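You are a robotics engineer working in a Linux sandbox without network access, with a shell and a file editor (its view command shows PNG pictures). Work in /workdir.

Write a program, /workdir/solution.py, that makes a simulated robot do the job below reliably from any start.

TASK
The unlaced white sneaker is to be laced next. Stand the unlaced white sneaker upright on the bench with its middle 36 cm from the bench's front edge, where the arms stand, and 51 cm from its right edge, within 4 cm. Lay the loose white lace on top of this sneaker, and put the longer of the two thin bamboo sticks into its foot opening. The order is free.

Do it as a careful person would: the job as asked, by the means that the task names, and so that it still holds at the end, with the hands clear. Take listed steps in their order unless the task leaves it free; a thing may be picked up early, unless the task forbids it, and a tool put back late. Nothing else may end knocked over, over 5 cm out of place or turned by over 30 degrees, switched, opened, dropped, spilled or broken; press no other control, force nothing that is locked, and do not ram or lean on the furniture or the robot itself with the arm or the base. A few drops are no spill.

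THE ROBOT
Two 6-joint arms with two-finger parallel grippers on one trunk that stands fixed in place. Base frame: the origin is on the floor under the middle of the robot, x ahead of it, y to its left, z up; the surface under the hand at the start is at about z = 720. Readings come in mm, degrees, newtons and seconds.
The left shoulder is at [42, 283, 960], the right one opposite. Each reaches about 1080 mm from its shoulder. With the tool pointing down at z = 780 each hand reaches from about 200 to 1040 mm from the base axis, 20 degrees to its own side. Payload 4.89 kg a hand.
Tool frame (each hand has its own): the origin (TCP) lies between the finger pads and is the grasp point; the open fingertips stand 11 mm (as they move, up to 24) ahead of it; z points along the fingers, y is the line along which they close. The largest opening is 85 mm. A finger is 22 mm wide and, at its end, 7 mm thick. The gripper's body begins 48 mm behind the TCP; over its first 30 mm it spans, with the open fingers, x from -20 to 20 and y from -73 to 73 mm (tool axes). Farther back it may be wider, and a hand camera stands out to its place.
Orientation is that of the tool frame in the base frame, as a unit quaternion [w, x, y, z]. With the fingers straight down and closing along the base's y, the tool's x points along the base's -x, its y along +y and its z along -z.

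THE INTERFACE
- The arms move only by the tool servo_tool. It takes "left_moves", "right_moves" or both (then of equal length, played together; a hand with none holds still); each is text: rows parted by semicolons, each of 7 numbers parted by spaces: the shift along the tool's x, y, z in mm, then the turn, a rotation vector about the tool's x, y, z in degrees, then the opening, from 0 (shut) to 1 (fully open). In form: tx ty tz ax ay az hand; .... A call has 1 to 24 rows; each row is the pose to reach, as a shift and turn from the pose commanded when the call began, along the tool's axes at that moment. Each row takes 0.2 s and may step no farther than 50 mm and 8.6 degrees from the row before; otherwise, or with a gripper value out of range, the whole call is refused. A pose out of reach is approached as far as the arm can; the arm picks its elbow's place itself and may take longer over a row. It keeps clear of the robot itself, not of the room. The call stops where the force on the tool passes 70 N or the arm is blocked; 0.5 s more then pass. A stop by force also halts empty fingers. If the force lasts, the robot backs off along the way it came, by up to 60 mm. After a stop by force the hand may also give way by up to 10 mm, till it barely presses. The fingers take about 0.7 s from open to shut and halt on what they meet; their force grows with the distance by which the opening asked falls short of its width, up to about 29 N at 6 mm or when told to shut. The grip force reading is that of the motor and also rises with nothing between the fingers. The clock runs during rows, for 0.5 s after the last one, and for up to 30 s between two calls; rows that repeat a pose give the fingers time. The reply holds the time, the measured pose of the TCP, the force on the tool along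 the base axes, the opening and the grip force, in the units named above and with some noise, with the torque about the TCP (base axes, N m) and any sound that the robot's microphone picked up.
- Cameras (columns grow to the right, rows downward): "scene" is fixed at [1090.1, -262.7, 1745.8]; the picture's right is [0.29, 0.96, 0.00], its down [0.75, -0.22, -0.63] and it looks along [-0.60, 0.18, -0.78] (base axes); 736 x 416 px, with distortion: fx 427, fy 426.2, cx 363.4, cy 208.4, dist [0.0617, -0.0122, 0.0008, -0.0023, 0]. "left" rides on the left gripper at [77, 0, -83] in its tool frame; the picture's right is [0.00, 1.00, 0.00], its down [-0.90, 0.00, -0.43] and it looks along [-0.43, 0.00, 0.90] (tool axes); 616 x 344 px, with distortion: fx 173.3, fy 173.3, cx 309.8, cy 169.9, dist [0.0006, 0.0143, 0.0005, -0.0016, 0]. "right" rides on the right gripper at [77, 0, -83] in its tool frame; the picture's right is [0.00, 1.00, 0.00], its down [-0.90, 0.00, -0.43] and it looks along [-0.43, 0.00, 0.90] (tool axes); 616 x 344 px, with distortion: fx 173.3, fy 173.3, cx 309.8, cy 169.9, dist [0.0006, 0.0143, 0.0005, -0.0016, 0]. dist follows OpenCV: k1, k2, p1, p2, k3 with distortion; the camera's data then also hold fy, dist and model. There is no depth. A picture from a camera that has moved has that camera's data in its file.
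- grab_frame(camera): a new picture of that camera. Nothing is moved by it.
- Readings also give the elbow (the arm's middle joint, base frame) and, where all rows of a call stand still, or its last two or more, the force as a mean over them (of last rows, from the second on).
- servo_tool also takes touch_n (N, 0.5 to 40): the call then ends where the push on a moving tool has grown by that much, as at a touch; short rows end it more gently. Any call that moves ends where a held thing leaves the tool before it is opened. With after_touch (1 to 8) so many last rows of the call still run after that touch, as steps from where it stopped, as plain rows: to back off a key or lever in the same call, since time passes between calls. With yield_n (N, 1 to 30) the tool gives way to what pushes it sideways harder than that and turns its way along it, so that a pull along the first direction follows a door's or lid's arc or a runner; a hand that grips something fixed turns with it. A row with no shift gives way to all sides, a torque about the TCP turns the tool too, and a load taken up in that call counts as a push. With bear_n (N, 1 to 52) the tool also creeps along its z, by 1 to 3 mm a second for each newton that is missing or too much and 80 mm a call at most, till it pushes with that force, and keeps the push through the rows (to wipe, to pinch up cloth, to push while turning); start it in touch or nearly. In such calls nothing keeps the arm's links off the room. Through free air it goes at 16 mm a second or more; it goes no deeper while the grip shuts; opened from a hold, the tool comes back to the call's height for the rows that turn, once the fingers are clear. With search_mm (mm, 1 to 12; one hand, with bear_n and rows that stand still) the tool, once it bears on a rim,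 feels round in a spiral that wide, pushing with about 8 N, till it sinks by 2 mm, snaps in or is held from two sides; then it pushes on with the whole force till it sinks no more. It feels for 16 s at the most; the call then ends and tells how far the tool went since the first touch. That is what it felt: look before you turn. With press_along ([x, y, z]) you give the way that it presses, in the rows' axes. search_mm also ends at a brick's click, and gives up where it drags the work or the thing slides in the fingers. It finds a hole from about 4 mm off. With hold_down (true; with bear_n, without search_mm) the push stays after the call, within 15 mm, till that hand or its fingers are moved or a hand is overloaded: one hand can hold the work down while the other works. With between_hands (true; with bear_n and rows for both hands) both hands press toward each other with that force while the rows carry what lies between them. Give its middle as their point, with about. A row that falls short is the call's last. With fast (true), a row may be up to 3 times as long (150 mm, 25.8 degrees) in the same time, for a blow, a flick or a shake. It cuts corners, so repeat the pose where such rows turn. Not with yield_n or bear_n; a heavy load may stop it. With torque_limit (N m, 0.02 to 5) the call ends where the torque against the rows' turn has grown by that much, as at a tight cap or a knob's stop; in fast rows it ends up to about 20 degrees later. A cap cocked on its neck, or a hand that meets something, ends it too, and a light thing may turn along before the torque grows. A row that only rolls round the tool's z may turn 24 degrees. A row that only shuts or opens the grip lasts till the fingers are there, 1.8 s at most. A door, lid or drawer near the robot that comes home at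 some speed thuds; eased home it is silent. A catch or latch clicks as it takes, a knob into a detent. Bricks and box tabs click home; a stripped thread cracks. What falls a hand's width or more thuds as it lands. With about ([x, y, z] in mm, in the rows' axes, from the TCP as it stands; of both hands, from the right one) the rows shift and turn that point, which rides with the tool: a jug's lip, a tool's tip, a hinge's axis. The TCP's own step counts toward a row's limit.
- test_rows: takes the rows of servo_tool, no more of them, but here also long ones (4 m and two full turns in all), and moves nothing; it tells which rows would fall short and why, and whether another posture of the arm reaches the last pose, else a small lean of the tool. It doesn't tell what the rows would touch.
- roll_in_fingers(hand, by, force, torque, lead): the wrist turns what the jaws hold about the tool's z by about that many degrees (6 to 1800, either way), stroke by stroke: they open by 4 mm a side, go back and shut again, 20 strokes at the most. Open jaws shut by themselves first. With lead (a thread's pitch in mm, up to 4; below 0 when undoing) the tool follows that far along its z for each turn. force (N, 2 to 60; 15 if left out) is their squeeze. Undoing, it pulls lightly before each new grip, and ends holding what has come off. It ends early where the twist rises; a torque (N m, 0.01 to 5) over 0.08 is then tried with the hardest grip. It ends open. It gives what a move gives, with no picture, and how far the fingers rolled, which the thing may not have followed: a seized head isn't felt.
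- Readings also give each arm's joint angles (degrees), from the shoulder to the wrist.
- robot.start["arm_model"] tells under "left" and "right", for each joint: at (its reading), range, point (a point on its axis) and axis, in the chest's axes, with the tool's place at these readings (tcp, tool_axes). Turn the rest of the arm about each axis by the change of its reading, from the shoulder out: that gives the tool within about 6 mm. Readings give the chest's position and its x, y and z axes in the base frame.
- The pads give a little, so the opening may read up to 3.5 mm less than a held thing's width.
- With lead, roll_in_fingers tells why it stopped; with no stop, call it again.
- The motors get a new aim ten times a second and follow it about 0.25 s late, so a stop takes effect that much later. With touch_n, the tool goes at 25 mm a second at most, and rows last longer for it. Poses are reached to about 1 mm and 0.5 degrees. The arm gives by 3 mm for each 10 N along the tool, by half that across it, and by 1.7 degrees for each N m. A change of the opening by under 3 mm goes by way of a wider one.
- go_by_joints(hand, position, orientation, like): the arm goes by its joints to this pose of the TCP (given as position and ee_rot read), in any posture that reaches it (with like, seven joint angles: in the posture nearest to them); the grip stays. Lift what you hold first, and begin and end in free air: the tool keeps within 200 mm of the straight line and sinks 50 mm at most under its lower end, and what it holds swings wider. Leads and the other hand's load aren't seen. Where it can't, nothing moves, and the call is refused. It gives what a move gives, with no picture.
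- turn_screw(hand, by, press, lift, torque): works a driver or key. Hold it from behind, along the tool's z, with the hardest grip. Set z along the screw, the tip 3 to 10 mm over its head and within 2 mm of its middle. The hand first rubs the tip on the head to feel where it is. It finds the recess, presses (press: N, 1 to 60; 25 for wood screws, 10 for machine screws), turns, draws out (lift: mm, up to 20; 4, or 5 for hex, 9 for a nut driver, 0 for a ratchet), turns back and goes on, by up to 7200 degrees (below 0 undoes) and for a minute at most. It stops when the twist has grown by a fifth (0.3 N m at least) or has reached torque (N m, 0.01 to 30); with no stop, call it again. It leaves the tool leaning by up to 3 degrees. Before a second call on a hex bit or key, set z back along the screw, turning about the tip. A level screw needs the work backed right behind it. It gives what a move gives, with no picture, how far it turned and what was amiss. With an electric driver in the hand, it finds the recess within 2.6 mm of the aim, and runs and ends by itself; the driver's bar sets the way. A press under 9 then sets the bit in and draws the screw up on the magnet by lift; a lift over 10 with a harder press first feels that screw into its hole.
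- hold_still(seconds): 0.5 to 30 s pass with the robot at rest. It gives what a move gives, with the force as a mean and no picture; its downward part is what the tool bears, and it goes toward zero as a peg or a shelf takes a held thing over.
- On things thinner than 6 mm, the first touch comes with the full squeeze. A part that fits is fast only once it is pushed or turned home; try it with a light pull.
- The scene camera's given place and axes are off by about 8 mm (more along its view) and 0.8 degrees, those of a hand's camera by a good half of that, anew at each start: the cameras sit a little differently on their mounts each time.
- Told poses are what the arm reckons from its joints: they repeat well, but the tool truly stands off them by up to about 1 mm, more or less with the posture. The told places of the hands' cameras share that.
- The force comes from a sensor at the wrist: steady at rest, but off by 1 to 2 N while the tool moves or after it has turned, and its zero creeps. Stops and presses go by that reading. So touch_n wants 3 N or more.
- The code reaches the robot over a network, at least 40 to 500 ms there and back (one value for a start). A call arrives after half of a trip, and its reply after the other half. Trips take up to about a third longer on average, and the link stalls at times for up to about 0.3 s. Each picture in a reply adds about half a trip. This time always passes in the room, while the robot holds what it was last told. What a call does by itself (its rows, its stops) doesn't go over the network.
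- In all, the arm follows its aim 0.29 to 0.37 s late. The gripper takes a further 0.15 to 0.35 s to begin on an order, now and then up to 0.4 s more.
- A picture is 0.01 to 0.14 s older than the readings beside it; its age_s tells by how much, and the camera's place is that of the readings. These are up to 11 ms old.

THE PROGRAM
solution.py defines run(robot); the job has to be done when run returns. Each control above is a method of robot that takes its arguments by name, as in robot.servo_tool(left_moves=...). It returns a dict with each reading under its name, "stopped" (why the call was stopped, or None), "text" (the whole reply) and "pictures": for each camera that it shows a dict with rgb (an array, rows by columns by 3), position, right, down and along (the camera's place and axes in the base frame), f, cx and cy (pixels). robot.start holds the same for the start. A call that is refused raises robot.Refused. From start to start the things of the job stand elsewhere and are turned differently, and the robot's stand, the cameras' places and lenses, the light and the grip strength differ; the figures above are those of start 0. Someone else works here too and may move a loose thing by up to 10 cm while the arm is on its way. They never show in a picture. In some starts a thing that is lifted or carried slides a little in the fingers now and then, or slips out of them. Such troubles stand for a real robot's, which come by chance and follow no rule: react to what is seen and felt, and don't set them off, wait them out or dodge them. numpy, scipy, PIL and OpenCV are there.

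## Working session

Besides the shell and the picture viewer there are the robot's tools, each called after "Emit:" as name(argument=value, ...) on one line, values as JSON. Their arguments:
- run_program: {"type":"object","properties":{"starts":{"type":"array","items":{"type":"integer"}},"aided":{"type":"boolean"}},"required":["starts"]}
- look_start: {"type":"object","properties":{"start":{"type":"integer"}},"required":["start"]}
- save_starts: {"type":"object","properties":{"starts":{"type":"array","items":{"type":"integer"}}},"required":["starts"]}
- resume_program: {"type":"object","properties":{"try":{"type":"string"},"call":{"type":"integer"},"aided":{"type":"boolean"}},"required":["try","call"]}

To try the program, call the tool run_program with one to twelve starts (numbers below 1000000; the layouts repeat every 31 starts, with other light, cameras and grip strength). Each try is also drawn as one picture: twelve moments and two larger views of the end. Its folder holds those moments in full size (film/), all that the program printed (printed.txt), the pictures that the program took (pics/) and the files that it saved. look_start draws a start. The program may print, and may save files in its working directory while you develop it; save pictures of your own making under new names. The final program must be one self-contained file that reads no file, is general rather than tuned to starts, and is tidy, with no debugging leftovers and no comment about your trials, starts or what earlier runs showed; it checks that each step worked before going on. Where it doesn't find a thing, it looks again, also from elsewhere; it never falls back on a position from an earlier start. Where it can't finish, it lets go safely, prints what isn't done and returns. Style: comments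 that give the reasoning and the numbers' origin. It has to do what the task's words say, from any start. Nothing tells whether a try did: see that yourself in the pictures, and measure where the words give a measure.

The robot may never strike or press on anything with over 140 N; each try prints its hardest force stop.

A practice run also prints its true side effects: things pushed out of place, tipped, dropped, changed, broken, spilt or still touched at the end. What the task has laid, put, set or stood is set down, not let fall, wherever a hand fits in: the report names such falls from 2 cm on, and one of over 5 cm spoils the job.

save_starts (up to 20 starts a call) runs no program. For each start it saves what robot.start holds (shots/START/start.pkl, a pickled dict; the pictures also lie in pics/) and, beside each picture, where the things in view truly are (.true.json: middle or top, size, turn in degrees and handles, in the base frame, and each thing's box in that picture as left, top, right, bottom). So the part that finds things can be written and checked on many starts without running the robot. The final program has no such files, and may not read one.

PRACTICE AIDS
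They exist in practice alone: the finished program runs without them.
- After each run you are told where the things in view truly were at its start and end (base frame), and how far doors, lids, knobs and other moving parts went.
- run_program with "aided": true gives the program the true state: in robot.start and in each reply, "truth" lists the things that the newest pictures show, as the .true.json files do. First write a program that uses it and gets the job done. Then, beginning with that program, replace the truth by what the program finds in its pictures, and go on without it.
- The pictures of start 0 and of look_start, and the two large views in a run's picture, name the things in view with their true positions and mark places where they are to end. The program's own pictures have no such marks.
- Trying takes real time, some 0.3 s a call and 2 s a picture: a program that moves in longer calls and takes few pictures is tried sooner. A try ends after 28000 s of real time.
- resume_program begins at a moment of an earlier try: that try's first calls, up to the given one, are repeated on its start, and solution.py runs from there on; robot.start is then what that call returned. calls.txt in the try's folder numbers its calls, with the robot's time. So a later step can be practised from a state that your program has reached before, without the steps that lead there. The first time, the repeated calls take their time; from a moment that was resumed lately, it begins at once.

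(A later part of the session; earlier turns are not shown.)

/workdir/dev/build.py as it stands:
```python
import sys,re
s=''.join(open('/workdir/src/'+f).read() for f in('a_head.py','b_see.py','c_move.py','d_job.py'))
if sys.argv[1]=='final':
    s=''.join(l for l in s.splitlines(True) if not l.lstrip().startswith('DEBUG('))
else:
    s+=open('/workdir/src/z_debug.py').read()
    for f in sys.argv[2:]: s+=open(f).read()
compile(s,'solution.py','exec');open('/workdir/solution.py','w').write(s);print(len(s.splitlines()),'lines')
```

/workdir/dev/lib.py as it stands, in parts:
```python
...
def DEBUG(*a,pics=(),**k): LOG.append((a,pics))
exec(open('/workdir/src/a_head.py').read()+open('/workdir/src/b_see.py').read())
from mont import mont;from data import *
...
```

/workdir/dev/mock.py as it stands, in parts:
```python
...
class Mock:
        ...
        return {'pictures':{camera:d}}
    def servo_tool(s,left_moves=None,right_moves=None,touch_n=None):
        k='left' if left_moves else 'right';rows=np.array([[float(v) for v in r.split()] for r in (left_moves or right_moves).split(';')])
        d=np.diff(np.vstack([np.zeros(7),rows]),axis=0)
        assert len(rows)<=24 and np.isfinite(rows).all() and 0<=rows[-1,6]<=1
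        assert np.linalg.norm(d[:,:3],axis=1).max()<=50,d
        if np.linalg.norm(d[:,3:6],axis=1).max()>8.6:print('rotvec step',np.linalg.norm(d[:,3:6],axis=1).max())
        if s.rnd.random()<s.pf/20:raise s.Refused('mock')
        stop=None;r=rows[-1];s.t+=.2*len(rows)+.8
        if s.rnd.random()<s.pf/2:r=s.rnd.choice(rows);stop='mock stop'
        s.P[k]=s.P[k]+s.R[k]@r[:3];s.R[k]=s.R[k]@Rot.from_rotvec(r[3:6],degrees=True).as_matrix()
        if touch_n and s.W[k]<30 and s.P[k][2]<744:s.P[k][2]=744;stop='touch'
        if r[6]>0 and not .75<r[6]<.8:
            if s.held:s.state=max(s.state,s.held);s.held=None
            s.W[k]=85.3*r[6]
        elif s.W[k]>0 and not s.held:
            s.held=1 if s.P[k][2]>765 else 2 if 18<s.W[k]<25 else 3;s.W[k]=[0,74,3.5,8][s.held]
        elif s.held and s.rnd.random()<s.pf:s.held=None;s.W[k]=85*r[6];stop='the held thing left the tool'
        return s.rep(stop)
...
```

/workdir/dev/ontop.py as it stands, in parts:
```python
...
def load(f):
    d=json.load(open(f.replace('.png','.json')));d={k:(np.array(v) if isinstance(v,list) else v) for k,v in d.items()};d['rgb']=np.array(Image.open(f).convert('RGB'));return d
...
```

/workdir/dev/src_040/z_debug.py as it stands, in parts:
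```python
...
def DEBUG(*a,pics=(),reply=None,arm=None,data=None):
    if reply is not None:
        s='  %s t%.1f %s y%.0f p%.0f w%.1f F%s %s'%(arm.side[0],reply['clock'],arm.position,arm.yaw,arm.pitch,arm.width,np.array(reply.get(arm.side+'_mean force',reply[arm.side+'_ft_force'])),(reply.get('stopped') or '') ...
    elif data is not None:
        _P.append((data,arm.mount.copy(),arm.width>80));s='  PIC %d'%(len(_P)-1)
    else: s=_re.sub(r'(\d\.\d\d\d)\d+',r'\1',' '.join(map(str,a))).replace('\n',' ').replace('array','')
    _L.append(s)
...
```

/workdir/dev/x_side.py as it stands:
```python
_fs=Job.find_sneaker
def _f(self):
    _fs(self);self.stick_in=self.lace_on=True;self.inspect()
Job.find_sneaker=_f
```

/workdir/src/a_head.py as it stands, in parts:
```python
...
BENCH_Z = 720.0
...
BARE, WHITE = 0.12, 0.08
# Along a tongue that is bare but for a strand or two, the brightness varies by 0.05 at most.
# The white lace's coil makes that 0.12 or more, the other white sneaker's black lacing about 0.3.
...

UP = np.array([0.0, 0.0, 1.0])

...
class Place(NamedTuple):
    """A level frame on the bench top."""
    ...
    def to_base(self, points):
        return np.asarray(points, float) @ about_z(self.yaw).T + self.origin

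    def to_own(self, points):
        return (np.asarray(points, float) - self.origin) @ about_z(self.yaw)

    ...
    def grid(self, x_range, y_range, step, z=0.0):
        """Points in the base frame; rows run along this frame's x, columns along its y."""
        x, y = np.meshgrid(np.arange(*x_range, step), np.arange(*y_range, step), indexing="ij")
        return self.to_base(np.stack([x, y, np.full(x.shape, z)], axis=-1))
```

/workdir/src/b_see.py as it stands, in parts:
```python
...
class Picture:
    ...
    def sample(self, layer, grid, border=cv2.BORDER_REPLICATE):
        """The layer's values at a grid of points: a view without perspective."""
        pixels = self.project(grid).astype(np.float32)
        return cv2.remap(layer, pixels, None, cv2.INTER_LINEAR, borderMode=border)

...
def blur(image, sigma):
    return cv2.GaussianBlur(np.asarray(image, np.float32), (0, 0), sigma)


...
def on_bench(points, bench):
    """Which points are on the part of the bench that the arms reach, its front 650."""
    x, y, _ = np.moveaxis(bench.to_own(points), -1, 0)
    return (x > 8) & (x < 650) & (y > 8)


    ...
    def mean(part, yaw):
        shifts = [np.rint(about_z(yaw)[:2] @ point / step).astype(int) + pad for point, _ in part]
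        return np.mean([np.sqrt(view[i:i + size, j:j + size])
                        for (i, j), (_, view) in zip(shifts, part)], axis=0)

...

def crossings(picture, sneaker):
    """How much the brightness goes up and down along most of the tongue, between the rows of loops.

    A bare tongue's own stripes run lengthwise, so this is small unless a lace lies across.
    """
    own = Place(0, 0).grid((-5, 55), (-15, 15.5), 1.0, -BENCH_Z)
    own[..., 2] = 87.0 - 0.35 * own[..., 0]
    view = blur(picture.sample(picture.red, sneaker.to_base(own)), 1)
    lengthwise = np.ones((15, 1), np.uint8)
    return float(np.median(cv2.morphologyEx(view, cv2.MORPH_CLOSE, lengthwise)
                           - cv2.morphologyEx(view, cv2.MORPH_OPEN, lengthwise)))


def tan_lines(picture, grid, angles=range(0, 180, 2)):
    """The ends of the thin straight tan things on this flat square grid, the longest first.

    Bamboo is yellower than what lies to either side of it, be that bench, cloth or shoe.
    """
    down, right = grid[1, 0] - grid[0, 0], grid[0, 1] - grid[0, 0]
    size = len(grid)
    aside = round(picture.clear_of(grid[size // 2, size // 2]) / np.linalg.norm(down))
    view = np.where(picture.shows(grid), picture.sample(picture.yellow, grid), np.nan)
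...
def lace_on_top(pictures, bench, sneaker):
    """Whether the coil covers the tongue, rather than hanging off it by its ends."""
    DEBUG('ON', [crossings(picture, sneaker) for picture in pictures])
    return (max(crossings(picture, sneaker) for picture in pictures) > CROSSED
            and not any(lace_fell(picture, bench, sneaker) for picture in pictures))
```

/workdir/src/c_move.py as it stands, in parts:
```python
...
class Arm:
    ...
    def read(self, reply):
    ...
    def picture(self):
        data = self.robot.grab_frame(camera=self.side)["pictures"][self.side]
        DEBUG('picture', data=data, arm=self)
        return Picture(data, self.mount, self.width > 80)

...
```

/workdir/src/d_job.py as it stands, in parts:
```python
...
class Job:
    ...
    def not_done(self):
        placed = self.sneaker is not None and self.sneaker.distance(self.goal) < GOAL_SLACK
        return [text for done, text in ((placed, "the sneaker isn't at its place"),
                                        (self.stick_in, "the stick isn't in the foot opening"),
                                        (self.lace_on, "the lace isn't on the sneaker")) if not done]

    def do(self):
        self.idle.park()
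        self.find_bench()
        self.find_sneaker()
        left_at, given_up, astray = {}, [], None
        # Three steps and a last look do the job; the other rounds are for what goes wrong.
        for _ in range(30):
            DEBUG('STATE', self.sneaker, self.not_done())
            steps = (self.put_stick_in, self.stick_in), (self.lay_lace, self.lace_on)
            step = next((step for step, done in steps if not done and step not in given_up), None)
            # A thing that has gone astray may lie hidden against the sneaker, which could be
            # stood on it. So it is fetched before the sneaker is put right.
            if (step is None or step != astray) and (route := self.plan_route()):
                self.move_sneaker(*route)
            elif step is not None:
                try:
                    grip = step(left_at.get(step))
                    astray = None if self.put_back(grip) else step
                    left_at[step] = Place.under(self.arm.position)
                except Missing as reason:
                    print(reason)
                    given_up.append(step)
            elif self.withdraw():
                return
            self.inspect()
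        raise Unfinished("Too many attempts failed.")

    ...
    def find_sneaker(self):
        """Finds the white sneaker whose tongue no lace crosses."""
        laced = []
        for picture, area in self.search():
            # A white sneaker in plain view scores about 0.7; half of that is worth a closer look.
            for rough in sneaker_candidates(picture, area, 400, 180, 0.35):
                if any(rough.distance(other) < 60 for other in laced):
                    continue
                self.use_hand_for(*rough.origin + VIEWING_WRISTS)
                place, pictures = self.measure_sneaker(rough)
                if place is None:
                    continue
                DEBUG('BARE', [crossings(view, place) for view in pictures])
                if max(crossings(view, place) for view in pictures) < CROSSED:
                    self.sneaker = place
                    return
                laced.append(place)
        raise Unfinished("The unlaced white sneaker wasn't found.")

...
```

View /workdir/runs/046_start1020/film.png

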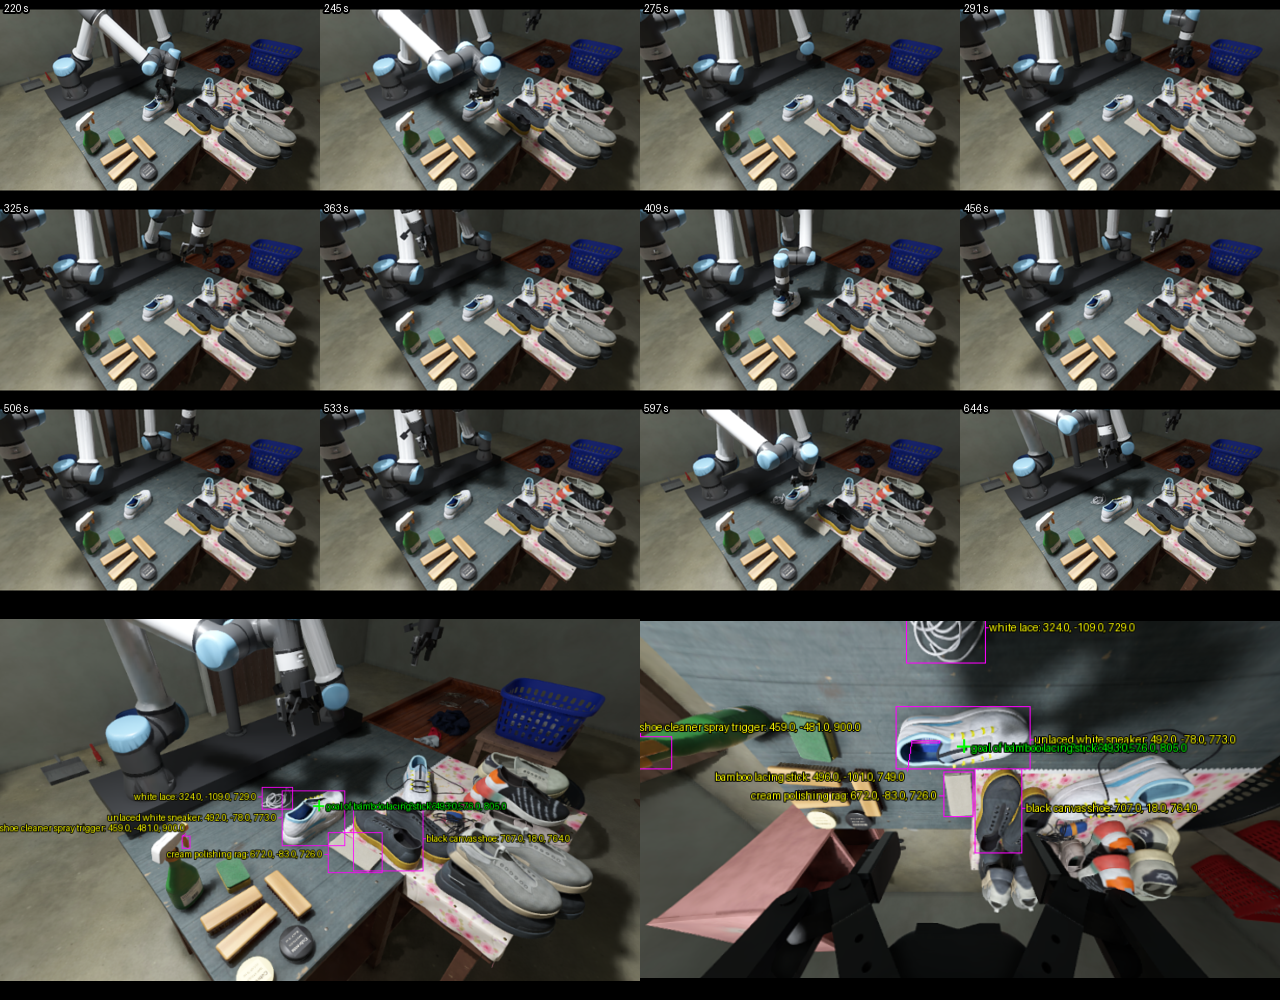

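```bash
cd /workdir && python3 - <<'E'
p='src/d_job.py';s=open(p).read()
old=s[s.index("        left_at, given_up, astray = {}, [], None"):s.index("            # A thing that has gone astray")]
new='''        left_at, missed, astray = {}, [], None
        # Three steps and a last look do the job; the other rounds are for what goes wrong.
        for _ in range(30):
            DEBUG('STATE', self.sneaker, self.not_done())
            # A thing that wasn't found is sought once more, since the sneaker has moved by then.
            steps = (self.put_stick_in, self.stick_in), (self.lay_lace, self.lace_on)
            step = next((step for step, done in steps if not done and missed.count(step) < 2), None)
'''
s=s.replace(old,new).replace("given_up.append(step)","missed.append(step)")
open(p,'w').write(s)
p='src/b_see.py';s=open(p).read()
s=s.replace('''    """Which points are on the part of the bench that the arms reach, its front 650."""
    x, y, _ = np.moveaxis(bench.to_own(points), -1, 0)
    return (x > 8) & (x < 650) & (y > 8)''','''    """Which points are on the bench (1220 long) and within the arms' reach, 650 from its front."""
    x, y, _ = np.moveaxis(bench.to_own(points), -1, 0)
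    return (x > 8) & (x < 650) & (y > 8) & (y < 1212)''')
open(p,'w').write(s)
E
python3 - <<'E'
import glob,json,collections
S=collections.Counter()
for f in glob.glob('/workdir/shots/*/pics/*scene*.true.json'):
    t=json.load(open(f));t=t if isinstance(t,list) else t.get('things',t)
    for x in t:
        if x['name']=='workbench':S[str(x.get('size'))]+=1
print(S)
E
python3 dev/build.py dev dev/x_side.py
```

```text
Counter({'[1160.0, 200.0]': 20})
1235 lines
```

Emit:
resume_program(try="040_start1020", call=103)

```text
start 1020: the program ran to its end; ended at 591 s after 179 calls; force stops 0; side effects: none; picture: runs/047_start1020/film.png
truly, at the start (base frame, mm): unlaced white sneaker middle [337.0, 218.0, 773.0], turned 1.0 degrees; workbench top [485.0, 30.0, 720.0], turned -90.0 degrees; white lace middle [301.0, -207.0, 727.0]; bamboo lacing stick middle [520.0, 175.0, 722.0], turned 65.0 degrees; cream polishing rag middle [672.0, -83.0, 726.0], its own corners [[593.0, -57.0, 723.0], [595.0, -58.0, 729.0], [744.0, -47.0, 729.0], [742.0, -44.0, 723.0]], 55% lying open; striped lace middle [629.0, 347.0, 750.0]; white sneaker middle [641.0, 295.0, 773.0], turned -54.0 degrees; black canvas shoe middle [707.0, 18.0, 764.0], turned 169.0 degrees; shoe cleaner spray trigger middle [459.0, -481.0, 900.0], turned to -0.0 degrees (shut 0.0, open 20.0); brown dusting brush middle [655.0, -335.0, 737.0], turned -2.0 degrees; sponge middle [500.0, -400.0, 736.0]
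truly, at the end (base frame, mm): unlaced white sneaker middle [495.0, -66.0, 773.0], turned 91.0 degrees; workbench top [485.0, 30.0, 720.0], turned -90.0 degrees; white lace middle [497.0, -34.0, 806.0]; bamboo lacing stick middle [496.0, -136.0, 791.0], turned 91.0 degrees; cream polishing rag middle [672.0, -83.0, 726.0], its own corners [[593.0, -57.0, 723.0], [595.0, -58.0, 729.0], [744.0, -47.0, 729.0], [742.0, -44.0, 723.0]], 55% lying open; black canvas shoe middle [707.0, 18.0, 764.0], turned 169.0 degrees; shoe cleaner spray trigger middle [459.0, -481.0, 900.0], turned to -0.0 degrees (shut 0.0, open 20.0)
truly, parts that move: shoe cleaner spray trigger turns from 0 (shut) to 20 (open) degrees: -0 at the start, -0 to -0 on the way, -0 at the end
Laying the lace.
Moving the sneaker.
Moving the sneaker.
Moving the sneaker.
Done: the sneaker stands at its place, with the stick in it and the lace on top.
rounds 3
```

```bash
cd /workdir && grep -E "^(STATE|lace|GRIP|SWEPT|COIL|ON|END|  PIC)" runs/047_start1020/log.txt | cut -c1-110 | tr '\n' ';' | sed 's/;  PIC/ P/g; s/STATE/\nSTATE/g'; python3 - <<'E'
p='/workdir/dev/mock.py';s=open(p).read()
s=s.replace("touch_n=None):","touch_n=None,bear_n=None):")
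s=s.replace("        if touch_n and s.W[k]<30","        if bear_n:s.P[k][2]=744-13*r[6]+(3 if s.rnd.random()<2*s.pf else 0)\n        if touch_n and s.W[k]<30")
open(p,'w').write(s)
E
python3 dev/build.py dev; time python3 dev/mock.py 3
```

```text
  PIC 0 P 1 P 2 P 3 P 4 P 5 P 6;ON [0.023, 0.017] P 7 P 8;ON [0.049, 0.018] P 9 P 10;ON [0.016, 0.031];
STATE Place(x=495.815, y=-68.149, yaw=91.337) ["the lace isn't on the sneaker"] P 11;lace 0.363 2620.0 P 12 P 13 P 14;lace 0.113 852.0 P 15;lace 0.231 4116.0 P 16;lace 0.130 660.0 P 17;lace 0.117 364.0 P 18;lace 0.170 468.0 P 19;lace 0.240 3696.0 P 20;lace 0.113 1112.0 P 21;lace 0.233 3824.0 P 22;lace 0.152 1308.0 P 23;lace 0.154 608.0 P 24;lace 0.194 768.0 P 25;lace 0.273 3268.0 P 26;lace 0.084 552.0 P 27;lace 0.239 2776.0 P 28;lace 0.079 524.0 P 29;lace 0.166 448.0 P 30;lace 0.187 956.0 P 31;END Place(x=376.576, y=-20.396, yaw=75) 135.779 P 32 P 33 P 34;ON [0.013, 0.013] P 35;lace 0.415 3228.0 P 36;lace 0.403 3164.0;GRIP 19.376 -8.146 [450.  -62.8 735. ] -80.0 30.0 P 37;END Place(x=326.576, y=-20.396, yaw=75) 180.200 P 38 P 39 P 40;ON [0.017, 0.0] P 41;lace 0.453 3636.0;GRIP 18.247 25.082 [449.4 -56.6 731. ] -90.0 0.0 P 42;lace 0.387 3076.0;GRIP 18.353 23.787 [447.5 -58.4 731. ] -90.0 0.0 P 43;lace 0.253 2320.0;COIL 2.245;SWEPT 0.299 9.6 P 44 P 45 P 46 P 47;ON [0.100, 0.101];lace 0.049 108.0;lace 0.083 116.0;
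STATE Place(x=323.347, y=-17.106, yaw=75.735) ["the sneaker isn't at its place"] P 48;END Place(x=496.576, y=-70.396, yaw=90) 0.0 P 49 P 50 P 51;ON [0.090, 0.125];lace 0.084 364.0;lace 0.144 240.0;
STATE Place(x=495.976, y=-67.900, yaw=90.829) [] P 52;lace 0.084 408.0;1231 lines
Moving the sneaker.
Putting the stick in.
Laying the lace.
Done: the sneaker stands at its place, with the stick in it and the lace on top.
rounds 4
The unlaced white sneaker wasn't found.
Not finished: the sneaker isn't at its place; the stick isn't in the foot opening; the lace isn't on the sneaker.
rounds 0
Moving the sneaker.
Putting the stick in.
It slipped out of the fingers.
Putting the stick in.
Laying the lace.
Laying the lace.
Moving the sneaker.
It slipped out of the fingers.
The white lace wasn't found.
Laying the lace.
mock
Not finished: the lace isn't on the sneaker.
rounds 6
real	0m17.309s
user	0m17.434s
sys	0m0.396s
```

```bash
cd /workdir && python3 - <<'E'
p='src/a_head.py';s=open(p).read()
old=s[s.index("# Along a tongue that"):s.index("UP = np.array")]
new='''# Along a tongue that is bare but for a strand or two, the brightness varies by 0.035 at most.
# The white lace's coil makes that 0.1 or more, the other white sneaker's black lacing about 0.3.
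CROSSED, LACED = 0.06, 0.1

'''
open(p,'w').write(s.replace(old,new))
p='src/b_see.py';s=open(p).read()
old=s[s.index("def crossings"):s.index("def tan_lines")]
new='''def crossings(pictures, sneaker):
    """How much the brightness goes up and down along most of the tongue, between the rows of loops.

    A bare tongue's own stripes run lengthwise, so this is small unless a lace lies across.
    """
    own = Place(0, 0).grid((-5, 55), (-15, 15.5), 1.0, -BENCH_Z)
    own[..., 2] = 87.0 - 0.35 * own[..., 0]
    views = [blur(picture.sample(picture.red, sneaker.to_base(own)), 1) for picture in pictures]
    lengthwise = np.ones((15, 1), np.uint8)
    return np.mean([np.median(cv2.morphologyEx(view, cv2.MORPH_CLOSE, lengthwise)
                              - cv2.morphologyEx(view, cv2.MORPH_OPEN, lengthwise)) for view in views])


'''
s=s.replace(old,new)
s=s.replace('''    DEBUG('ON', [crossings(picture, sneaker) for picture in pictures])
    return (max(crossings(picture, sneaker) for picture in pictures) > CROSSED
''','''    DEBUG('ON', crossings(pictures, sneaker))
    return (crossings(pictures, sneaker) > CROSSED
''')
open(p,'w').write(s)
p='src/d_job.py';s=open(p).read()
s=s.replace('''                DEBUG('BARE', [crossings(view, place) for view in pictures])
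                if max(crossings(view, place) for view in pictures) < CROSSED:''','''                DEBUG('BARE', [crossings(pictures, place)])
                if crossings(pictures, place) < LACED:''')
open(p,'w').write(s)
E
grep -n "crossings" src/*.py; python3 dev/build.py dev; python3 dev/mock.py 1; python3 -c "
print([(n,n%31) for n in range(2000,2031)])"
```

```text
src/b_see.py:224:def crossings(pictures, sneaker):
src/b_see.py:406:    DEBUG('ON', crossings(pictures, sneaker))
src/b_see.py:407:    return (crossings(pictures, sneaker) > CROSSED
src/d_job.py:133:                DEBUG('BARE', [crossings(pictures, place)])
src/d_job.py:134:                if crossings(pictures, place) < LACED:
1231 lines
Moving the sneaker.
Putting the stick in.
Laying the lace.
Done: the sneaker stands at its place, with the stick in it and the lace on top.
rounds 4
[(2000, 16), (2001, 17), (2002, 18), (2003, 19), (2004, 20), (2005, 21), (2006, 22), (2007, 23), (2008, 24), (2009, 25), (2010, 26), (2011, 27), (2012, 28), (2013, 29), (2014, 30), (2015, 0), (2016, 1), (2017, 2), (2018, 3), (2019, 4), (2020, 5), (2021, 6), (2022, 7), (2023, 8), (2024, 9), (2025, 10), (2026, 11), (2027, 12), (2028, 13), (2029, 14), (2030, 15)]
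```

Emit:
run_program(starts=[2005,2012,2018,2000,2001,2002,2003,2004,2006,2007,2008,2009])

```text
start 2005: the program ran to its end; ended at 329 s after 194 calls; force stops 0; side effects: none; picture: runs/048_start2005/film.png
truly, at the start (base frame, mm): unlaced white sneaker middle [340.0, 137.0, 773.0], turned -87.0 degrees; workbench top [485.0, -70.0, 720.0], turned -90.0 degrees; white lace middle [301.0, -307.0, 727.0]; bamboo lacing stick middle [520.0, 75.0, 722.0], turned 65.0 degrees; white sneaker middle [641.0, 195.0, 773.0], turned -54.0 degrees; striped lace middle [629.0, 247.0, 750.0]; shoe cleaner spray trigger middle [460.0, -581.0, 900.0], turned to -0.0 degrees (shut 0.0, open 20.0); brown dusting brush middle [655.0, -435.0, 737.0], turned -2.0 degrees; cream polishing rag middle [672.0, -183.0, 726.0], its own corners [[593.0, -157.0, 723.0], [595.0, -158.0, 729.0], [744.0, -146.0, 729.0], [742.0, -144.0, 723.0]], 55% lying open; sponge middle [500.0, -500.0, 736.0]; black canvas shoe middle [707.0, -81.0, 764.0], turned 169.0 degrees; blue palm brush middle [799.0, 182.0, 735.0], turned -65.0 degrees; pale buffing brush middle [595.0, -560.0, 737.0], turned -95.0 degrees; shoe cleaner spray middle [470.0, -610.0, 832.0], turned -70.0 degrees; beige skate shoe middle [900.0, 375.0, 867.0], turned 19.0 degrees; black lace middle [831.0, 111.0, 742.0]
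truly, at the end (base frame, mm): unlaced white sneaker middle [481.0, -162.0, 773.0], turned 91.0 degrees; workbench top [485.0, -70.0, 720.0], turned -90.0 degrees; white lace middle [475.0, -145.0, 805.0]; bamboo lacing stick middle [482.0, -235.0, 792.0], turned 92.0 degrees; cream polishing rag middle [672.0, -183.0, 726.0], its own corners [[593.0, -157.0, 723.0], [595.0, -158.0, 729.0], [744.0, -146.0, 729.0], [742.0, -144.0, 723.0]], 55% lying open; black canvas shoe middle [707.0, -81.0, 764.0], turned 169.0 degrees; shoe cleaner spray trigger middle [460.0, -581.0, 900.0], turned to -0.0 degrees (shut 0.0, open 20.0)
truly, parts that move: shoe cleaner spray trigger turns from 0 (shut) to 20 (open) degrees: -0 at the start, -0 to -0 on the way, -0 at the end
Moving the sneaker.
It slipped out of the fingers.
Moving the sneaker.
Putting the stick in.
It slipped out of the fingers.
Putting the stick in.
It slipped out of the fingers.
Putting the stick in.
It slipped out of the fingers.
Putting the stick in.
Laying the lace.
Done: the sneaker stands at its place, with the stick in it and the lace on top.
rounds 8

start 2012: the program ran to its end; ended at 202 s after 106 calls; force stops 0; side effects: none; picture: runs/048_start2012/film.png
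truly, at the start (base frame, mm): unlaced white sneaker middle [337.0, 218.0, 773.0], turned 1.0 degrees; workbench top [485.0, 30.0, 720.0], turned -90.0 degrees; white lace middle [301.0, -207.0, 727.0]; bamboo lacing stick middle [520.0, 175.0, 722.0], turned 65.0 degrees; striped lace middle [629.0, 347.0, 750.0]; white sneaker middle [641.0, 295.0, 773.0], turned -54.0 degrees; beige skate shoe middle [900.0, 475.0, 867.0], turned 19.0 degrees; beige skate shoe middle [880.0, 507.0, 777.0], turned 13.0 degrees; cream polishing rag middle [672.0, -83.0, 726.0], its own corners [[593.0, -57.0, 723.0], [595.0, -58.0, 729.0], [744.0, -46.0, 729.0], [742.0, -44.0, 723.0]], 55% lying open; black canvas shoe middle [707.0, 19.0, 764.0], turned 169.0 degrees; orange-heeled running shoe middle [941.0, 388.0, 849.0], turned 11.0 degrees
truly, at the end (base frame, mm): unlaced white sneaker middle [484.0, -77.0, 773.0], turned 89.0 degrees; workbench top [485.0, 30.0, 720.0], turned -90.0 degrees; white lace middle [482.0, -64.0, 803.0]; bamboo lacing stick middle [482.0, -149.0, 792.0], turned 89.0 degrees; cream polishing rag middle [672.0, -83.0, 726.0], its own corners [[593.0, -57.0, 723.0], [595.0, -58.0, 729.0], [744.0, -46.0, 729.0], [742.0, -44.0, 723.0]], 55% lying open; black canvas shoe middle [707.0, 19.0, 764.0], turned 169.0 degrees; shoe cleaner spray trigger middle [460.0, -481.0, 900.0], turned to -0.0 degrees (shut 0.0, open 20.0)
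truly, parts that move: shoe cleaner spray trigger turns from 0 (shut) to 20 (open) degrees: -0 at the start, -0 to -0 on the way, -0 at the end
Moving the sneaker.
Putting the stick in.
Laying the lace.
Done: the sneaker stands at its place, with the stick in it and the lace on top.
rounds 4

start 2018: the program ran to its end; ended at 173 s after 102 calls; force stops 0; side effects: none; picture: runs/048_start2018/film.png
truly, at the start (base frame, mm): unlaced white sneaker middle [326.0, 31.0, 773.0], turned 91.0 degrees; workbench top [485.0, -70.0, 720.0], turned -90.0 degrees; white lace middle [301.0, -307.0, 727.0]; bamboo lacing stick middle [520.0, 75.0, 722.0], turned 65.0 degrees; white sneaker middle [641.0, 195.0, 773.0], turned -54.0 degrees; striped lace middle [629.0, 247.0, 750.0]; shoe cleaner spray trigger middle [459.0, -581.0, 900.0], turned to -0.0 degrees (shut 0.0, open 20.0); cream polishing rag middle [672.0, -183.0, 726.0], its own corners [[593.0, -157.0, 723.0], [595.0, -158.0, 729.0], [744.0, -147.0, 729.0], [742.0, -144.0, 723.0]], 55% lying open
truly, at the end (base frame, mm): unlaced white sneaker middle [491.0, -164.0, 773.0], turned 90.0 degrees; workbench top [485.0, -70.0, 720.0], turned -90.0 degrees; white lace middle [495.0, -141.0, 804.0]; bamboo lacing stick middle [492.0, -237.0, 792.0], turned 90.0 degrees; cream polishing rag middle [672.0, -183.0, 726.0], its own corners [[593.0, -157.0, 723.0], [595.0, -158.0, 729.0], [744.0, -147.0, 729.0], [742.0, -144.0, 723.0]], 55% lying open; black canvas shoe middle [707.0, -82.0, 764.0], turned 169.0 degrees; shoe cleaner spray trigger middle [459.0, -581.0, 900.0], turned to -0.0 degrees (shut 0.0, open 20.0)
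truly, parts that move: shoe cleaner spray trigger turns from 0 (shut) to 20 (open) degrees: -0 at the start, -0 to -0 on the way, -0 at the end
Moving the sneaker.
Putting the stick in.
Laying the lace.
Done: the sneaker stands at its place, with the stick in it and the lace on top.
rounds 4

start 2000: the program ran to its end; ended at 208 s after 117 calls; force stops 0; side effects: none; picture: runs/048_start2000/film.png
truly, at the start (base frame, mm): unlaced white sneaker middle [378.0, 158.0, 773.0], turned 130.0 degrees; workbench top [535.0, 30.0, 720.0], turned -90.0 degrees; white lace middle [351.0, -207.0, 727.0]; bamboo lacing stick middle [570.0, 175.0, 722.0], turned 65.0 degrees; striped lace middle [679.0, 347.0, 750.0]; white sneaker middle [691.0, 295.0, 773.0], turned -54.0 degrees; cream polishing rag middle [722.0, -83.0, 726.0], its own corners [[643.0, -57.0, 723.0], [645.0, -58.0, 729.0], [794.0, -47.0, 729.0], [792.0, -44.0, 723.0]], 55% lying open; black canvas shoe middle [757.0, 18.0, 764.0], turned 169.0 degrees; brown dusting brush middle [705.0, -335.0, 737.0], turned -2.0 degrees; shoe cleaner spray trigger middle [509.0, -481.0, 900.0], turned to -0.0 degrees (shut 0.0, open 20.0); sponge middle [550.0, -400.0, 736.0]; blue palm brush middle [849.0, 282.0, 735.0], turned -65.0 degrees; beige skate shoe middle [950.0, 475.0, 867.0], turned 19.0 degrees; black canvas shoe middle [819.0, 110.0, 764.0], turned -6.0 degrees
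truly, at the end (base frame, mm): unlaced white sneaker middle [534.0, -76.0, 773.0], turned 90.0 degrees; workbench top [535.0, 30.0, 720.0], turned -90.0 degrees; white lace middle [539.0, -52.0, 804.0]; bamboo lacing stick middle [535.0, -151.0, 793.0], turned 89.0 degrees; cream polishing rag middle [722.0, -83.0, 726.0], its own corners [[643.0, -57.0, 723.0], [645.0, -58.0, 729.0], [794.0, -47.0, 729.0], [792.0, -44.0, 723.0]], 55% lying open; black canvas shoe middle [757.0, 18.0, 764.0], turned 169.0 degrees; shoe cleaner spray trigger middle [509.0, -481.0, 900.0], turned to -0.0 degrees (shut 0.0, open 20.0)
truly, parts that move: shoe cleaner spray trigger turns from 0 (shut) to 20 (open) degrees: -0 at the start, -0 to -0 on the way, -0 at the end
Moving the sneaker.
Putting the stick in.
It slipped out of the fingers.
Putting the stick in.
Laying the lace.
Done: the sneaker stands at its place, with the stick in it and the lace on top.
rounds 5

start 2001: the program ran to its end; ended at 228 s after 133 calls; force stops 0; side effects: none; picture: runs/048_start2001/film.png
truly, at the start (base frame, mm): unlaced white sneaker middle [336.0, 35.0, 773.0], turned 179.0 degrees; workbench top [535.0, -70.0, 720.0], turned -90.0 degrees; white lace middle [351.0, -307.0, 727.0]; bamboo lacing stick middle [570.0, 75.0, 722.0], turned 65.0 degrees; shoe cleaner spray trigger middle [509.0, -581.0, 900.0], turned to -0.0 degrees (shut 0.0, open 20.0); brown dusting brush middle [705.0, -435.0, 737.0], turned -2.0 degrees; lid of the black polish middle [815.0, -500.0, 735.0], turned -90.0 degrees; pale buffing brush middle [645.0, -560.0, 737.0], turned -95.0 degrees; sponge middle [550.0, -500.0, 736.0]; black polishing brush middle [720.0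, -565.0, 737.0], turned -86.0 degrees; shoe cleaner spray middle [520.0, -610.0, 832.0], turned -70.0 degrees; white sneaker middle [691.0, 195.0, 773.0], turned -54.0 degrees; striped lace middle [679.0, 247.0, 750.0]; cream polishing rag middle [722.0, -183.0, 726.0], its own corners [[643.0, -157.0, 723.0], [645.0, -158.0, 729.0], [794.0, -147.0, 729.0], [792.0, -144.0, 723.0]], 55% lying open; lid of the clear polish middle [810.0, -610.0, 735.0], turned -90.0 degrees; tin of clear polish middle [810.0, -610.0, 730.0], turned -90.0 degrees
truly, at the end (base frame, mm): unlaced white sneaker middle [530.0, -165.0, 773.0], turned 89.0 degrees; workbench top [535.0, -70.0, 720.0], turned -90.0 degrees; white lace middle [534.0, -141.0, 803.0]; bamboo lacing stick middle [530.0, -237.0, 792.0], turned 90.0 degrees; cream polishing rag middle [722.0, -183.0, 726.0], its own corners [[643.0, -157.0, 723.0], [645.0, -158.0, 729.0], [794.0, -147.0, 729.0], [792.0, -144.0, 723.0]], 55% lying open; black canvas shoe middle [757.0, -82.0, 764.0], turned 169.0 degrees; shoe cleaner spray trigger middle [509.0, -581.0, 900.0], turned to -0.0 degrees (shut 0.0, open 20.0)
truly, parts that move: shoe cleaner spray trigger turns from 0 (shut) to 20 (open) degrees: -0 at the start, -0 to -0 on the way, -0 at the end
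Moving the sneaker.
Moving the sneaker.
It slipped out of the fingers.
Moving the sneaker.
Putting the stick in.
Laying the lace.
Done: the sneaker stands at its place, with the stick in it and the lace on top.
rounds 6

start 2002: the program ran to its end; ended at 222 s after 118 calls; force stops 0; side effects: none; picture: runs/048_start2002/film.png
truly, at the start (base frame, mm): unlaced white sneaker middle [386.0, 167.0, 773.0], turned -92.0 degrees; workbench top [535.0, -20.0, 720.0], turned -90.0 degrees; white lace middle [351.0, -257.0, 727.0]; bamboo lacing stick middle [570.0, 125.0, 722.0], turned 65.0 degrees; cream polishing rag middle [722.0, -133.0, 726.0], its own corners [[643.0, -107.0, 723.0], [645.0, -108.0, 729.0], [794.0, -97.0, 729.0], [792.0, -94.0, 723.0]], 55% lying open; white sneaker middle [691.0, 245.0, 773.0], turned -54.0 degrees; striped lace middle [679.0, 297.0, 750.0]; shoe cleaner spray trigger middle [509.0, -531.0, 900.0], turned to -0.0 degrees (shut 0.0, open 20.0); black canvas shoe middle [757.0, -32.0, 764.0], turned 169.0 degrees; brown dusting brush middle [705.0, -385.0, 737.0], turned -2.0 degrees; sponge middle [550.0, -450.0, 736.0]
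truly, at the end (base frame, mm): unlaced white sneaker middle [531.0, -117.0, 773.0], turned 89.0 degrees; workbench top [535.0, -20.0, 720.0], turned -90.0 degrees; white lace middle [534.0, -92.0, 805.0]; bamboo lacing stick middle [529.0, -174.0, 786.0], turned 90.0 degrees; cream polishing rag middle [722.0, -133.0, 726.0], its own corners [[643.0, -107.0, 723.0], [645.0, -108.0, 729.0], [794.0, -97.0, 729.0], [792.0, -94.0, 723.0]], 55% lying open; black canvas shoe middle [757.0, -32.0, 764.0], turned 169.0 degrees; shoe cleaner spray trigger middle [509.0, -531.0, 900.0], turned to -0.0 degrees (shut 0.0, open 20.0)
truly, parts that move: shoe cleaner spray trigger turns from 0 (shut) to 20 (open) degrees: -0 at the start, -0 to -0 on the way, -0 at the end
Moving the sneaker.
It slipped out of the fingers.
Moving the sneaker.
Putting the stick in.
Laying the lace.
Done: the sneaker stands at its place, with the stick in it and the lace on top.
rounds 5

start 2003: the program ran to its end; ended at 229 s after 106 calls; force stops 0; side effects: none; picture: runs/048_start2003/film.png
truly, at the start (base frame, mm): unlaced white sneaker middle [311.0, 166.0, 773.0], turned -166.0 degrees; workbench top [485.0, -20.0, 720.0], turned -90.0 degrees; white lace middle [301.0, -258.0, 727.0]; bamboo lacing stick middle [520.0, 125.0, 722.0], turned 65.0 degrees; striped lace middle [628.0, 297.0, 750.0]; shoe cleaner spray trigger middle [459.0, -531.0, 900.0], turned to -0.0 degrees (shut 0.0, open 20.0); white sneaker middle [640.0, 245.0, 773.0], turned -54.0 degrees; brown dusting brush middle [655.0, -385.0, 737.0], turned -2.0 degrees; cream polishing rag middle [671.0, -133.0, 726.0], its own corners [[593.0, -107.0, 723.0], [595.0, -109.0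, 729.0], [743.0, -97.0, 729.0], [741.0, -94.0, 723.0]], 55% lying open; beige skate shoe middle [899.0, 425.0, 867.0], turned 19.0 degrees; sponge middle [500.0, -450.0, 736.0]; blue palm brush middle [799.0, 232.0, 735.0], turned -65.0 degrees; orange-heeled running shoe middle [940.0, 338.0, 849.0], turned 11.0 degrees; black canvas shoe middle [706.0, -32.0, 764.0], turned 169.0 degrees; pale buffing brush middle [595.0, -510.0, 737.0], turned -95.0 degrees; shoe cleaner spray middle [470.0, -560.0, 832.0], turned -70.0 degrees
truly, at the end (base frame, mm): unlaced white sneaker middle [484.0, -114.0, 773.0], turned 90.0 degrees; workbench top [485.0, -20.0, 720.0], turned -90.0 degrees; white lace middle [487.0, -91.0, 805.0]; bamboo lacing stick middle [485.0, -185.0, 791.0], turned 91.0 degrees; cream polishing rag middle [671.0, -133.0, 726.0], its own corners [[593.0, -107.0, 723.0], [595.0, -109.0, 729.0], [743.0, -97.0, 729.0], [741.0, -94.0, 723.0]], 55% lying open; black canvas shoe middle [706.0, -32.0, 764.0], turned 169.0 degrees; shoe cleaner spray trigger middle [459.0, -531.0, 900.0], turned to -0.0 degrees (shut 0.0, open 20.0)
truly, parts that move: shoe cleaner spray trigger turns from 0 (shut) to 20 (open) degrees: -0 at the start, -0 to -0 on the way, -0 at the end
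Moving the sneaker.
Putting the stick in.
Laying the lace.
Done: the sneaker stands at its place, with the stick in it and the lace on top.
rounds 4

start 2004: the program ran to its end; ended at 227 s after 112 calls; force stops 0; side effects: none; picture: runs/048_start2004/film.png
truly, at the start (base frame, mm): unlaced white sneaker middle [391.0, 70.0, 773.0], turned 90.0 degrees; workbench top [585.0, 30.0, 720.0], turned -90.0 degrees; white lace middle [401.0, -207.0, 727.0]; bamboo lacing stick middle [620.0, 175.0, 722.0], turned 65.0 degrees; striped lace middle [729.0, 347.0, 750.0]; white sneaker middle [741.0, 295.0, 773.0], turned -54.0 degrees; shoe cleaner spray trigger middle [560.0, -481.0, 900.0], turned to -0.0 degrees (shut 0.0, open 20.0)
truly, at the end (base frame, mm): unlaced white sneaker middle [583.0, -64.0, 773.0], turned 90.0 degrees; white lace middle [591.0, -43.0, 805.0]; bamboo lacing stick middle [584.0, -137.0, 792.0], turned 89.0 degrees; cream polishing rag middle [772.0, -83.0, 726.0], its own corners [[693.0, -57.0, 723.0], [695.0, -58.0, 729.0], [844.0, -46.0, 729.0], [842.0, -44.0, 723.0]], 55% lying open; black canvas shoe middle [807.0, 19.0, 764.0], turned 169.0 degrees; shoe cleaner spray trigger middle [560.0, -481.0, 900.0], turned to -0.0 degrees (shut 0.0, open 20.0)
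truly, parts that move: shoe cleaner spray trigger turns from 0 (shut) to 20 (open) degrees: -0 at the start, -0 to -0 on the way, -0 at the end
Moving the sneaker.
Putting the stick in.
Laying the lace.
Done: the sneaker stands at its place, with the stick in it and the lace on top.
rounds 4

start 2006: the program ran to its end; ended at 291 s after 158 calls; force stops 0; side effects: none; picture: runs/048_start2006/film.png
truly, at the start (base frame, mm): unlaced white sneaker middle [258.0, 64.0, 773.0], turned 91.0 degrees; workbench top [535.0, -20.0, 720.0], turned -90.0 degrees; white lace middle [351.0, -257.0, 727.0]; bamboo lacing stick middle [570.0, 125.0, 722.0], turned 65.0 degrees; shoe cleaner spray trigger middle [509.0, -531.0, 900.0], turned to -0.0 degrees (shut 0.0, open 20.0); white sneaker middle [691.0, 245.0, 773.0], turned -54.0 degrees; sponge middle [550.0, -450.0, 736.0]; striped lace middle [679.0, 297.0, 750.0]; brown dusting brush middle [705.0, -385.0, 737.0], turned -2.0 degrees; shoe cleaner spray middle [520.0, -560.0, 832.0], turned -70.0 degrees; pale buffing brush middle [645.0, -510.0, 737.0], turned -95.0 degrees; cream polishing rag middle [722.0, -133.0, 726.0], its own corners [[643.0, -107.0, 723.0], [645.0, -108.0, 729.0], [794.0, -97.0, 729.0], [792.0, -94.0, 723.0]], 55% lying open; black canvas shoe middle [818.0, 60.0, 764.0], turned -6.0 degrees; blue palm brush middle [849.0, 232.0, 735.0], turned -65.0 degrees; black polishing brush middle [720.0, -515.0, 737.0], turned -86.0 degrees; black canvas shoe middle [757.0, -32.0, 764.0], turned 169.0 degrees
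truly, at the end (base frame, mm): unlaced white sneaker middle [540.0, -120.0, 773.0], turned 90.0 degrees; workbench top [535.0, -20.0, 720.0], turned -90.0 degrees; white lace middle [547.0, -97.0, 805.0]; bamboo lacing stick middle [542.0, -194.0, 792.0], turned 91.0 degrees; cream polishing rag middle [722.0, -133.0, 726.0], its own corners [[643.0, -107.0, 723.0], [645.0, -108.0, 729.0], [794.0, -97.0, 729.0], [792.0, -94.0, 723.0]], 55% lying open; black canvas shoe middle [757.0, -32.0, 764.0], turned 169.0 degrees; shoe cleaner spray trigger middle [509.0, -531.0, 900.0], turned to -0.0 degrees (shut 0.0, open 20.0)
truly, parts that move: shoe cleaner spray trigger turns from 0 (shut) to 20 (open) degrees: -0 at the start, -0 to -0 on the way, -0 at the end
Moving the sneaker.
Putting the stick in.
It slipped out of the fingers.
Putting the stick in.
It slipped out of the fingers.
Putting the stick in.
It slipped out of the fingers.
Putting the stick in.
Laying the lace.
Done: the sneaker stands at its place, with the stick in it and the lace on top.
rounds 7

start 2007: the program ran to its end; ended at 252 s after 109 calls; force stops 0; side effects: none; picture: runs/048_start2007/film.png
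truly, at the start (base frame, mm): unlaced white sneaker middle [312.0, 274.0, 773.0], turned 87.0 degrees; workbench top [585.0, 30.0, 720.0], turned -90.0 degrees; white lace middle [401.0, -207.0, 727.0]; bamboo lacing stick middle [620.0, 175.0, 722.0], turned 65.0 degrees; cream polishing rag middle [772.0, -83.0, 726.0], its own corners [[693.0, -57.0, 723.0], [695.0, -58.0, 729.0], [844.0, -47.0, 729.0], [842.0, -44.0, 723.0]], 55% lying open; black canvas shoe middle [807.0, 18.0, 764.0], turned 169.0 degrees; striped lace middle [729.0, 347.0, 750.0]; white sneaker middle [741.0, 295.0, 773.0], turned -54.0 degrees
truly, at the end (base frame, mm): unlaced white sneaker middle [588.0, -67.0, 773.0], turned 90.0 degrees; white lace middle [592.0, -43.0, 806.0]; bamboo lacing stick middle [589.0, -139.0, 792.0], turned 90.0 degrees; cream polishing rag middle [772.0, -83.0, 726.0], its own corners [[693.0, -57.0, 723.0], [695.0, -58.0, 729.0], [844.0, -47.0, 729.0], [842.0, -44.0, 723.0]], 55% lying open; black canvas shoe middle [807.0, 18.0, 764.0], turned 169.0 degrees; shoe cleaner spray trigger middle [559.0, -481.0, 900.0], turned to -0.0 degrees (shut 0.0, open 20.0)
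truly, parts that move: shoe cleaner spray trigger turns from 0 (shut) to 20 (open) degrees: -0 at the start, -0 to -0 on the way, -0 at the end
Moving the sneaker.
Putting the stick in.
Laying the lace.
Done: the sneaker stands at its place, with the stick in it and the lace on top.
rounds 4

start 2008: the program ran to its end; ended at 258 s after 115 calls; force stops 0; side effects: none; picture: runs/048_start2008/film.png
truly, at the start (base frame, mm): unlaced white sneaker middle [371.0, 146.0, 773.0], turned 46.0 degrees; workbench top [585.0, 30.0, 720.0], turned -90.0 degrees; white lace middle [401.0, -207.0, 727.0]; bamboo lacing stick middle [620.0, 175.0, 722.0], turned 65.0 degrees; striped lace middle [729.0, 347.0, 750.0]; white sneaker middle [741.0, 295.0, 773.0], turned -54.0 degrees; shoe cleaner spray trigger middle [560.0, -481.0, 900.0], turned to -0.0 degrees (shut 0.0, open 20.0); blue palm brush middle [899.0, 282.0, 735.0], turned -65.0 degrees
truly, at the end (base frame, mm): unlaced white sneaker middle [583.0, -68.0, 773.0], turned 89.0 degrees; white lace middle [588.0, -45.0, 803.0]; bamboo lacing stick middle [582.0, -139.0, 791.0], turned 90.0 degrees; cream polishing rag middle [772.0, -83.0, 726.0], its own corners [[693.0, -57.0, 723.0], [695.0, -58.0, 729.0], [844.0, -46.0, 729.0], [842.0, -44.0, 723.0]], 55% lying open; black canvas shoe middle [807.0, 19.0, 764.0], turned 169.0 degrees; shoe cleaner spray trigger middle [560.0, -481.0, 900.0], turned to -0.0 degrees (shut 0.0, open 20.0)
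truly, parts that move: shoe cleaner spray trigger turns from 0 (shut) to 20 (open) degrees: -0 at the start, -0 to -0 on the way, -0 at the end
Moving the sneaker.
Putting the stick in.
Laying the lace.
Done: the sneaker stands at its place, with the stick in it and the lace on top.
rounds 4

start 2009: the program ran to its end; ended at 264 s after 128 calls; force stops 0; side effects: none; picture: runs/048_start2009/film.png
truly, at the start (base frame, mm): unlaced white sneaker middle [379.0, 93.0, 773.0], turned -46.0 degrees; workbench top [535.0, -20.0, 720.0], turned -90.0 degrees; white lace middle [351.0, -257.0, 727.0]; bamboo lacing stick middle [570.0, 125.0, 722.0], turned 65.0 degrees; shoe cleaner spray trigger middle [509.0, -531.0, 900.0], turned to -0.0 degrees (shut 0.0, open 20.0); brown dusting brush middle [705.0, -385.0, 737.0], turned -2.0 degrees; cream polishing rag middle [722.0, -133.0, 726.0], its own corners [[643.0, -107.0, 723.0], [645.0, -108.0, 729.0], [794.0, -97.0, 729.0], [792.0, -94.0, 723.0]], 55% lying open; white sneaker middle [691.0, 245.0, 773.0], turned -54.0 degrees; sponge middle [550.0, -450.0, 736.0]; striped lace middle [679.0, 297.0, 750.0]; black canvas shoe middle [757.0, -32.0, 764.0], turned 169.0 degrees; pale buffing brush middle [645.0, -510.0, 737.0], turned -95.0 degrees; lid of the black polish middle [815.0, -450.0, 735.0], turned -90.0 degrees; shoe cleaner spray middle [520.0, -560.0, 832.0], turned -70.0 degrees; black polishing brush middle [720.0, -515.0, 737.0], turned -86.0 degrees
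truly, at the end (base frame, mm): unlaced white sneaker middle [525.0, -117.0, 773.0], turned 90.0 degrees; workbench top [535.0, -20.0, 720.0], turned -90.0 degrees; white lace middle [533.0, -93.0, 804.0]; bamboo lacing stick middle [528.0, -190.0, 792.0], turned 90.0 degrees; cream polishing rag middle [722.0, -133.0, 726.0], its own corners [[643.0, -107.0, 723.0], [645.0, -108.0, 729.0], [794.0, -97.0, 729.0], [792.0, -94.0, 723.0]], 55% lying open; black canvas shoe middle [757.0, -32.0, 764.0], turned 169.0 degrees; shoe cleaner spray trigger middle [509.0, -531.0, 900.0], turned to -0.0 degrees (shut 0.0, open 20.0)
truly, parts that move: shoe cleaner spray trigger turns from 0 (shut) to 20 (open) degrees: -0 at the start, -0 to -0 on the way, -0 at the end
Moving the sneaker.
Moving the sneaker.
Putting the stick in.
Laying the lace.
Done: the sneaker stands at its place, with the stick in it and the lace on top.
rounds 5
```

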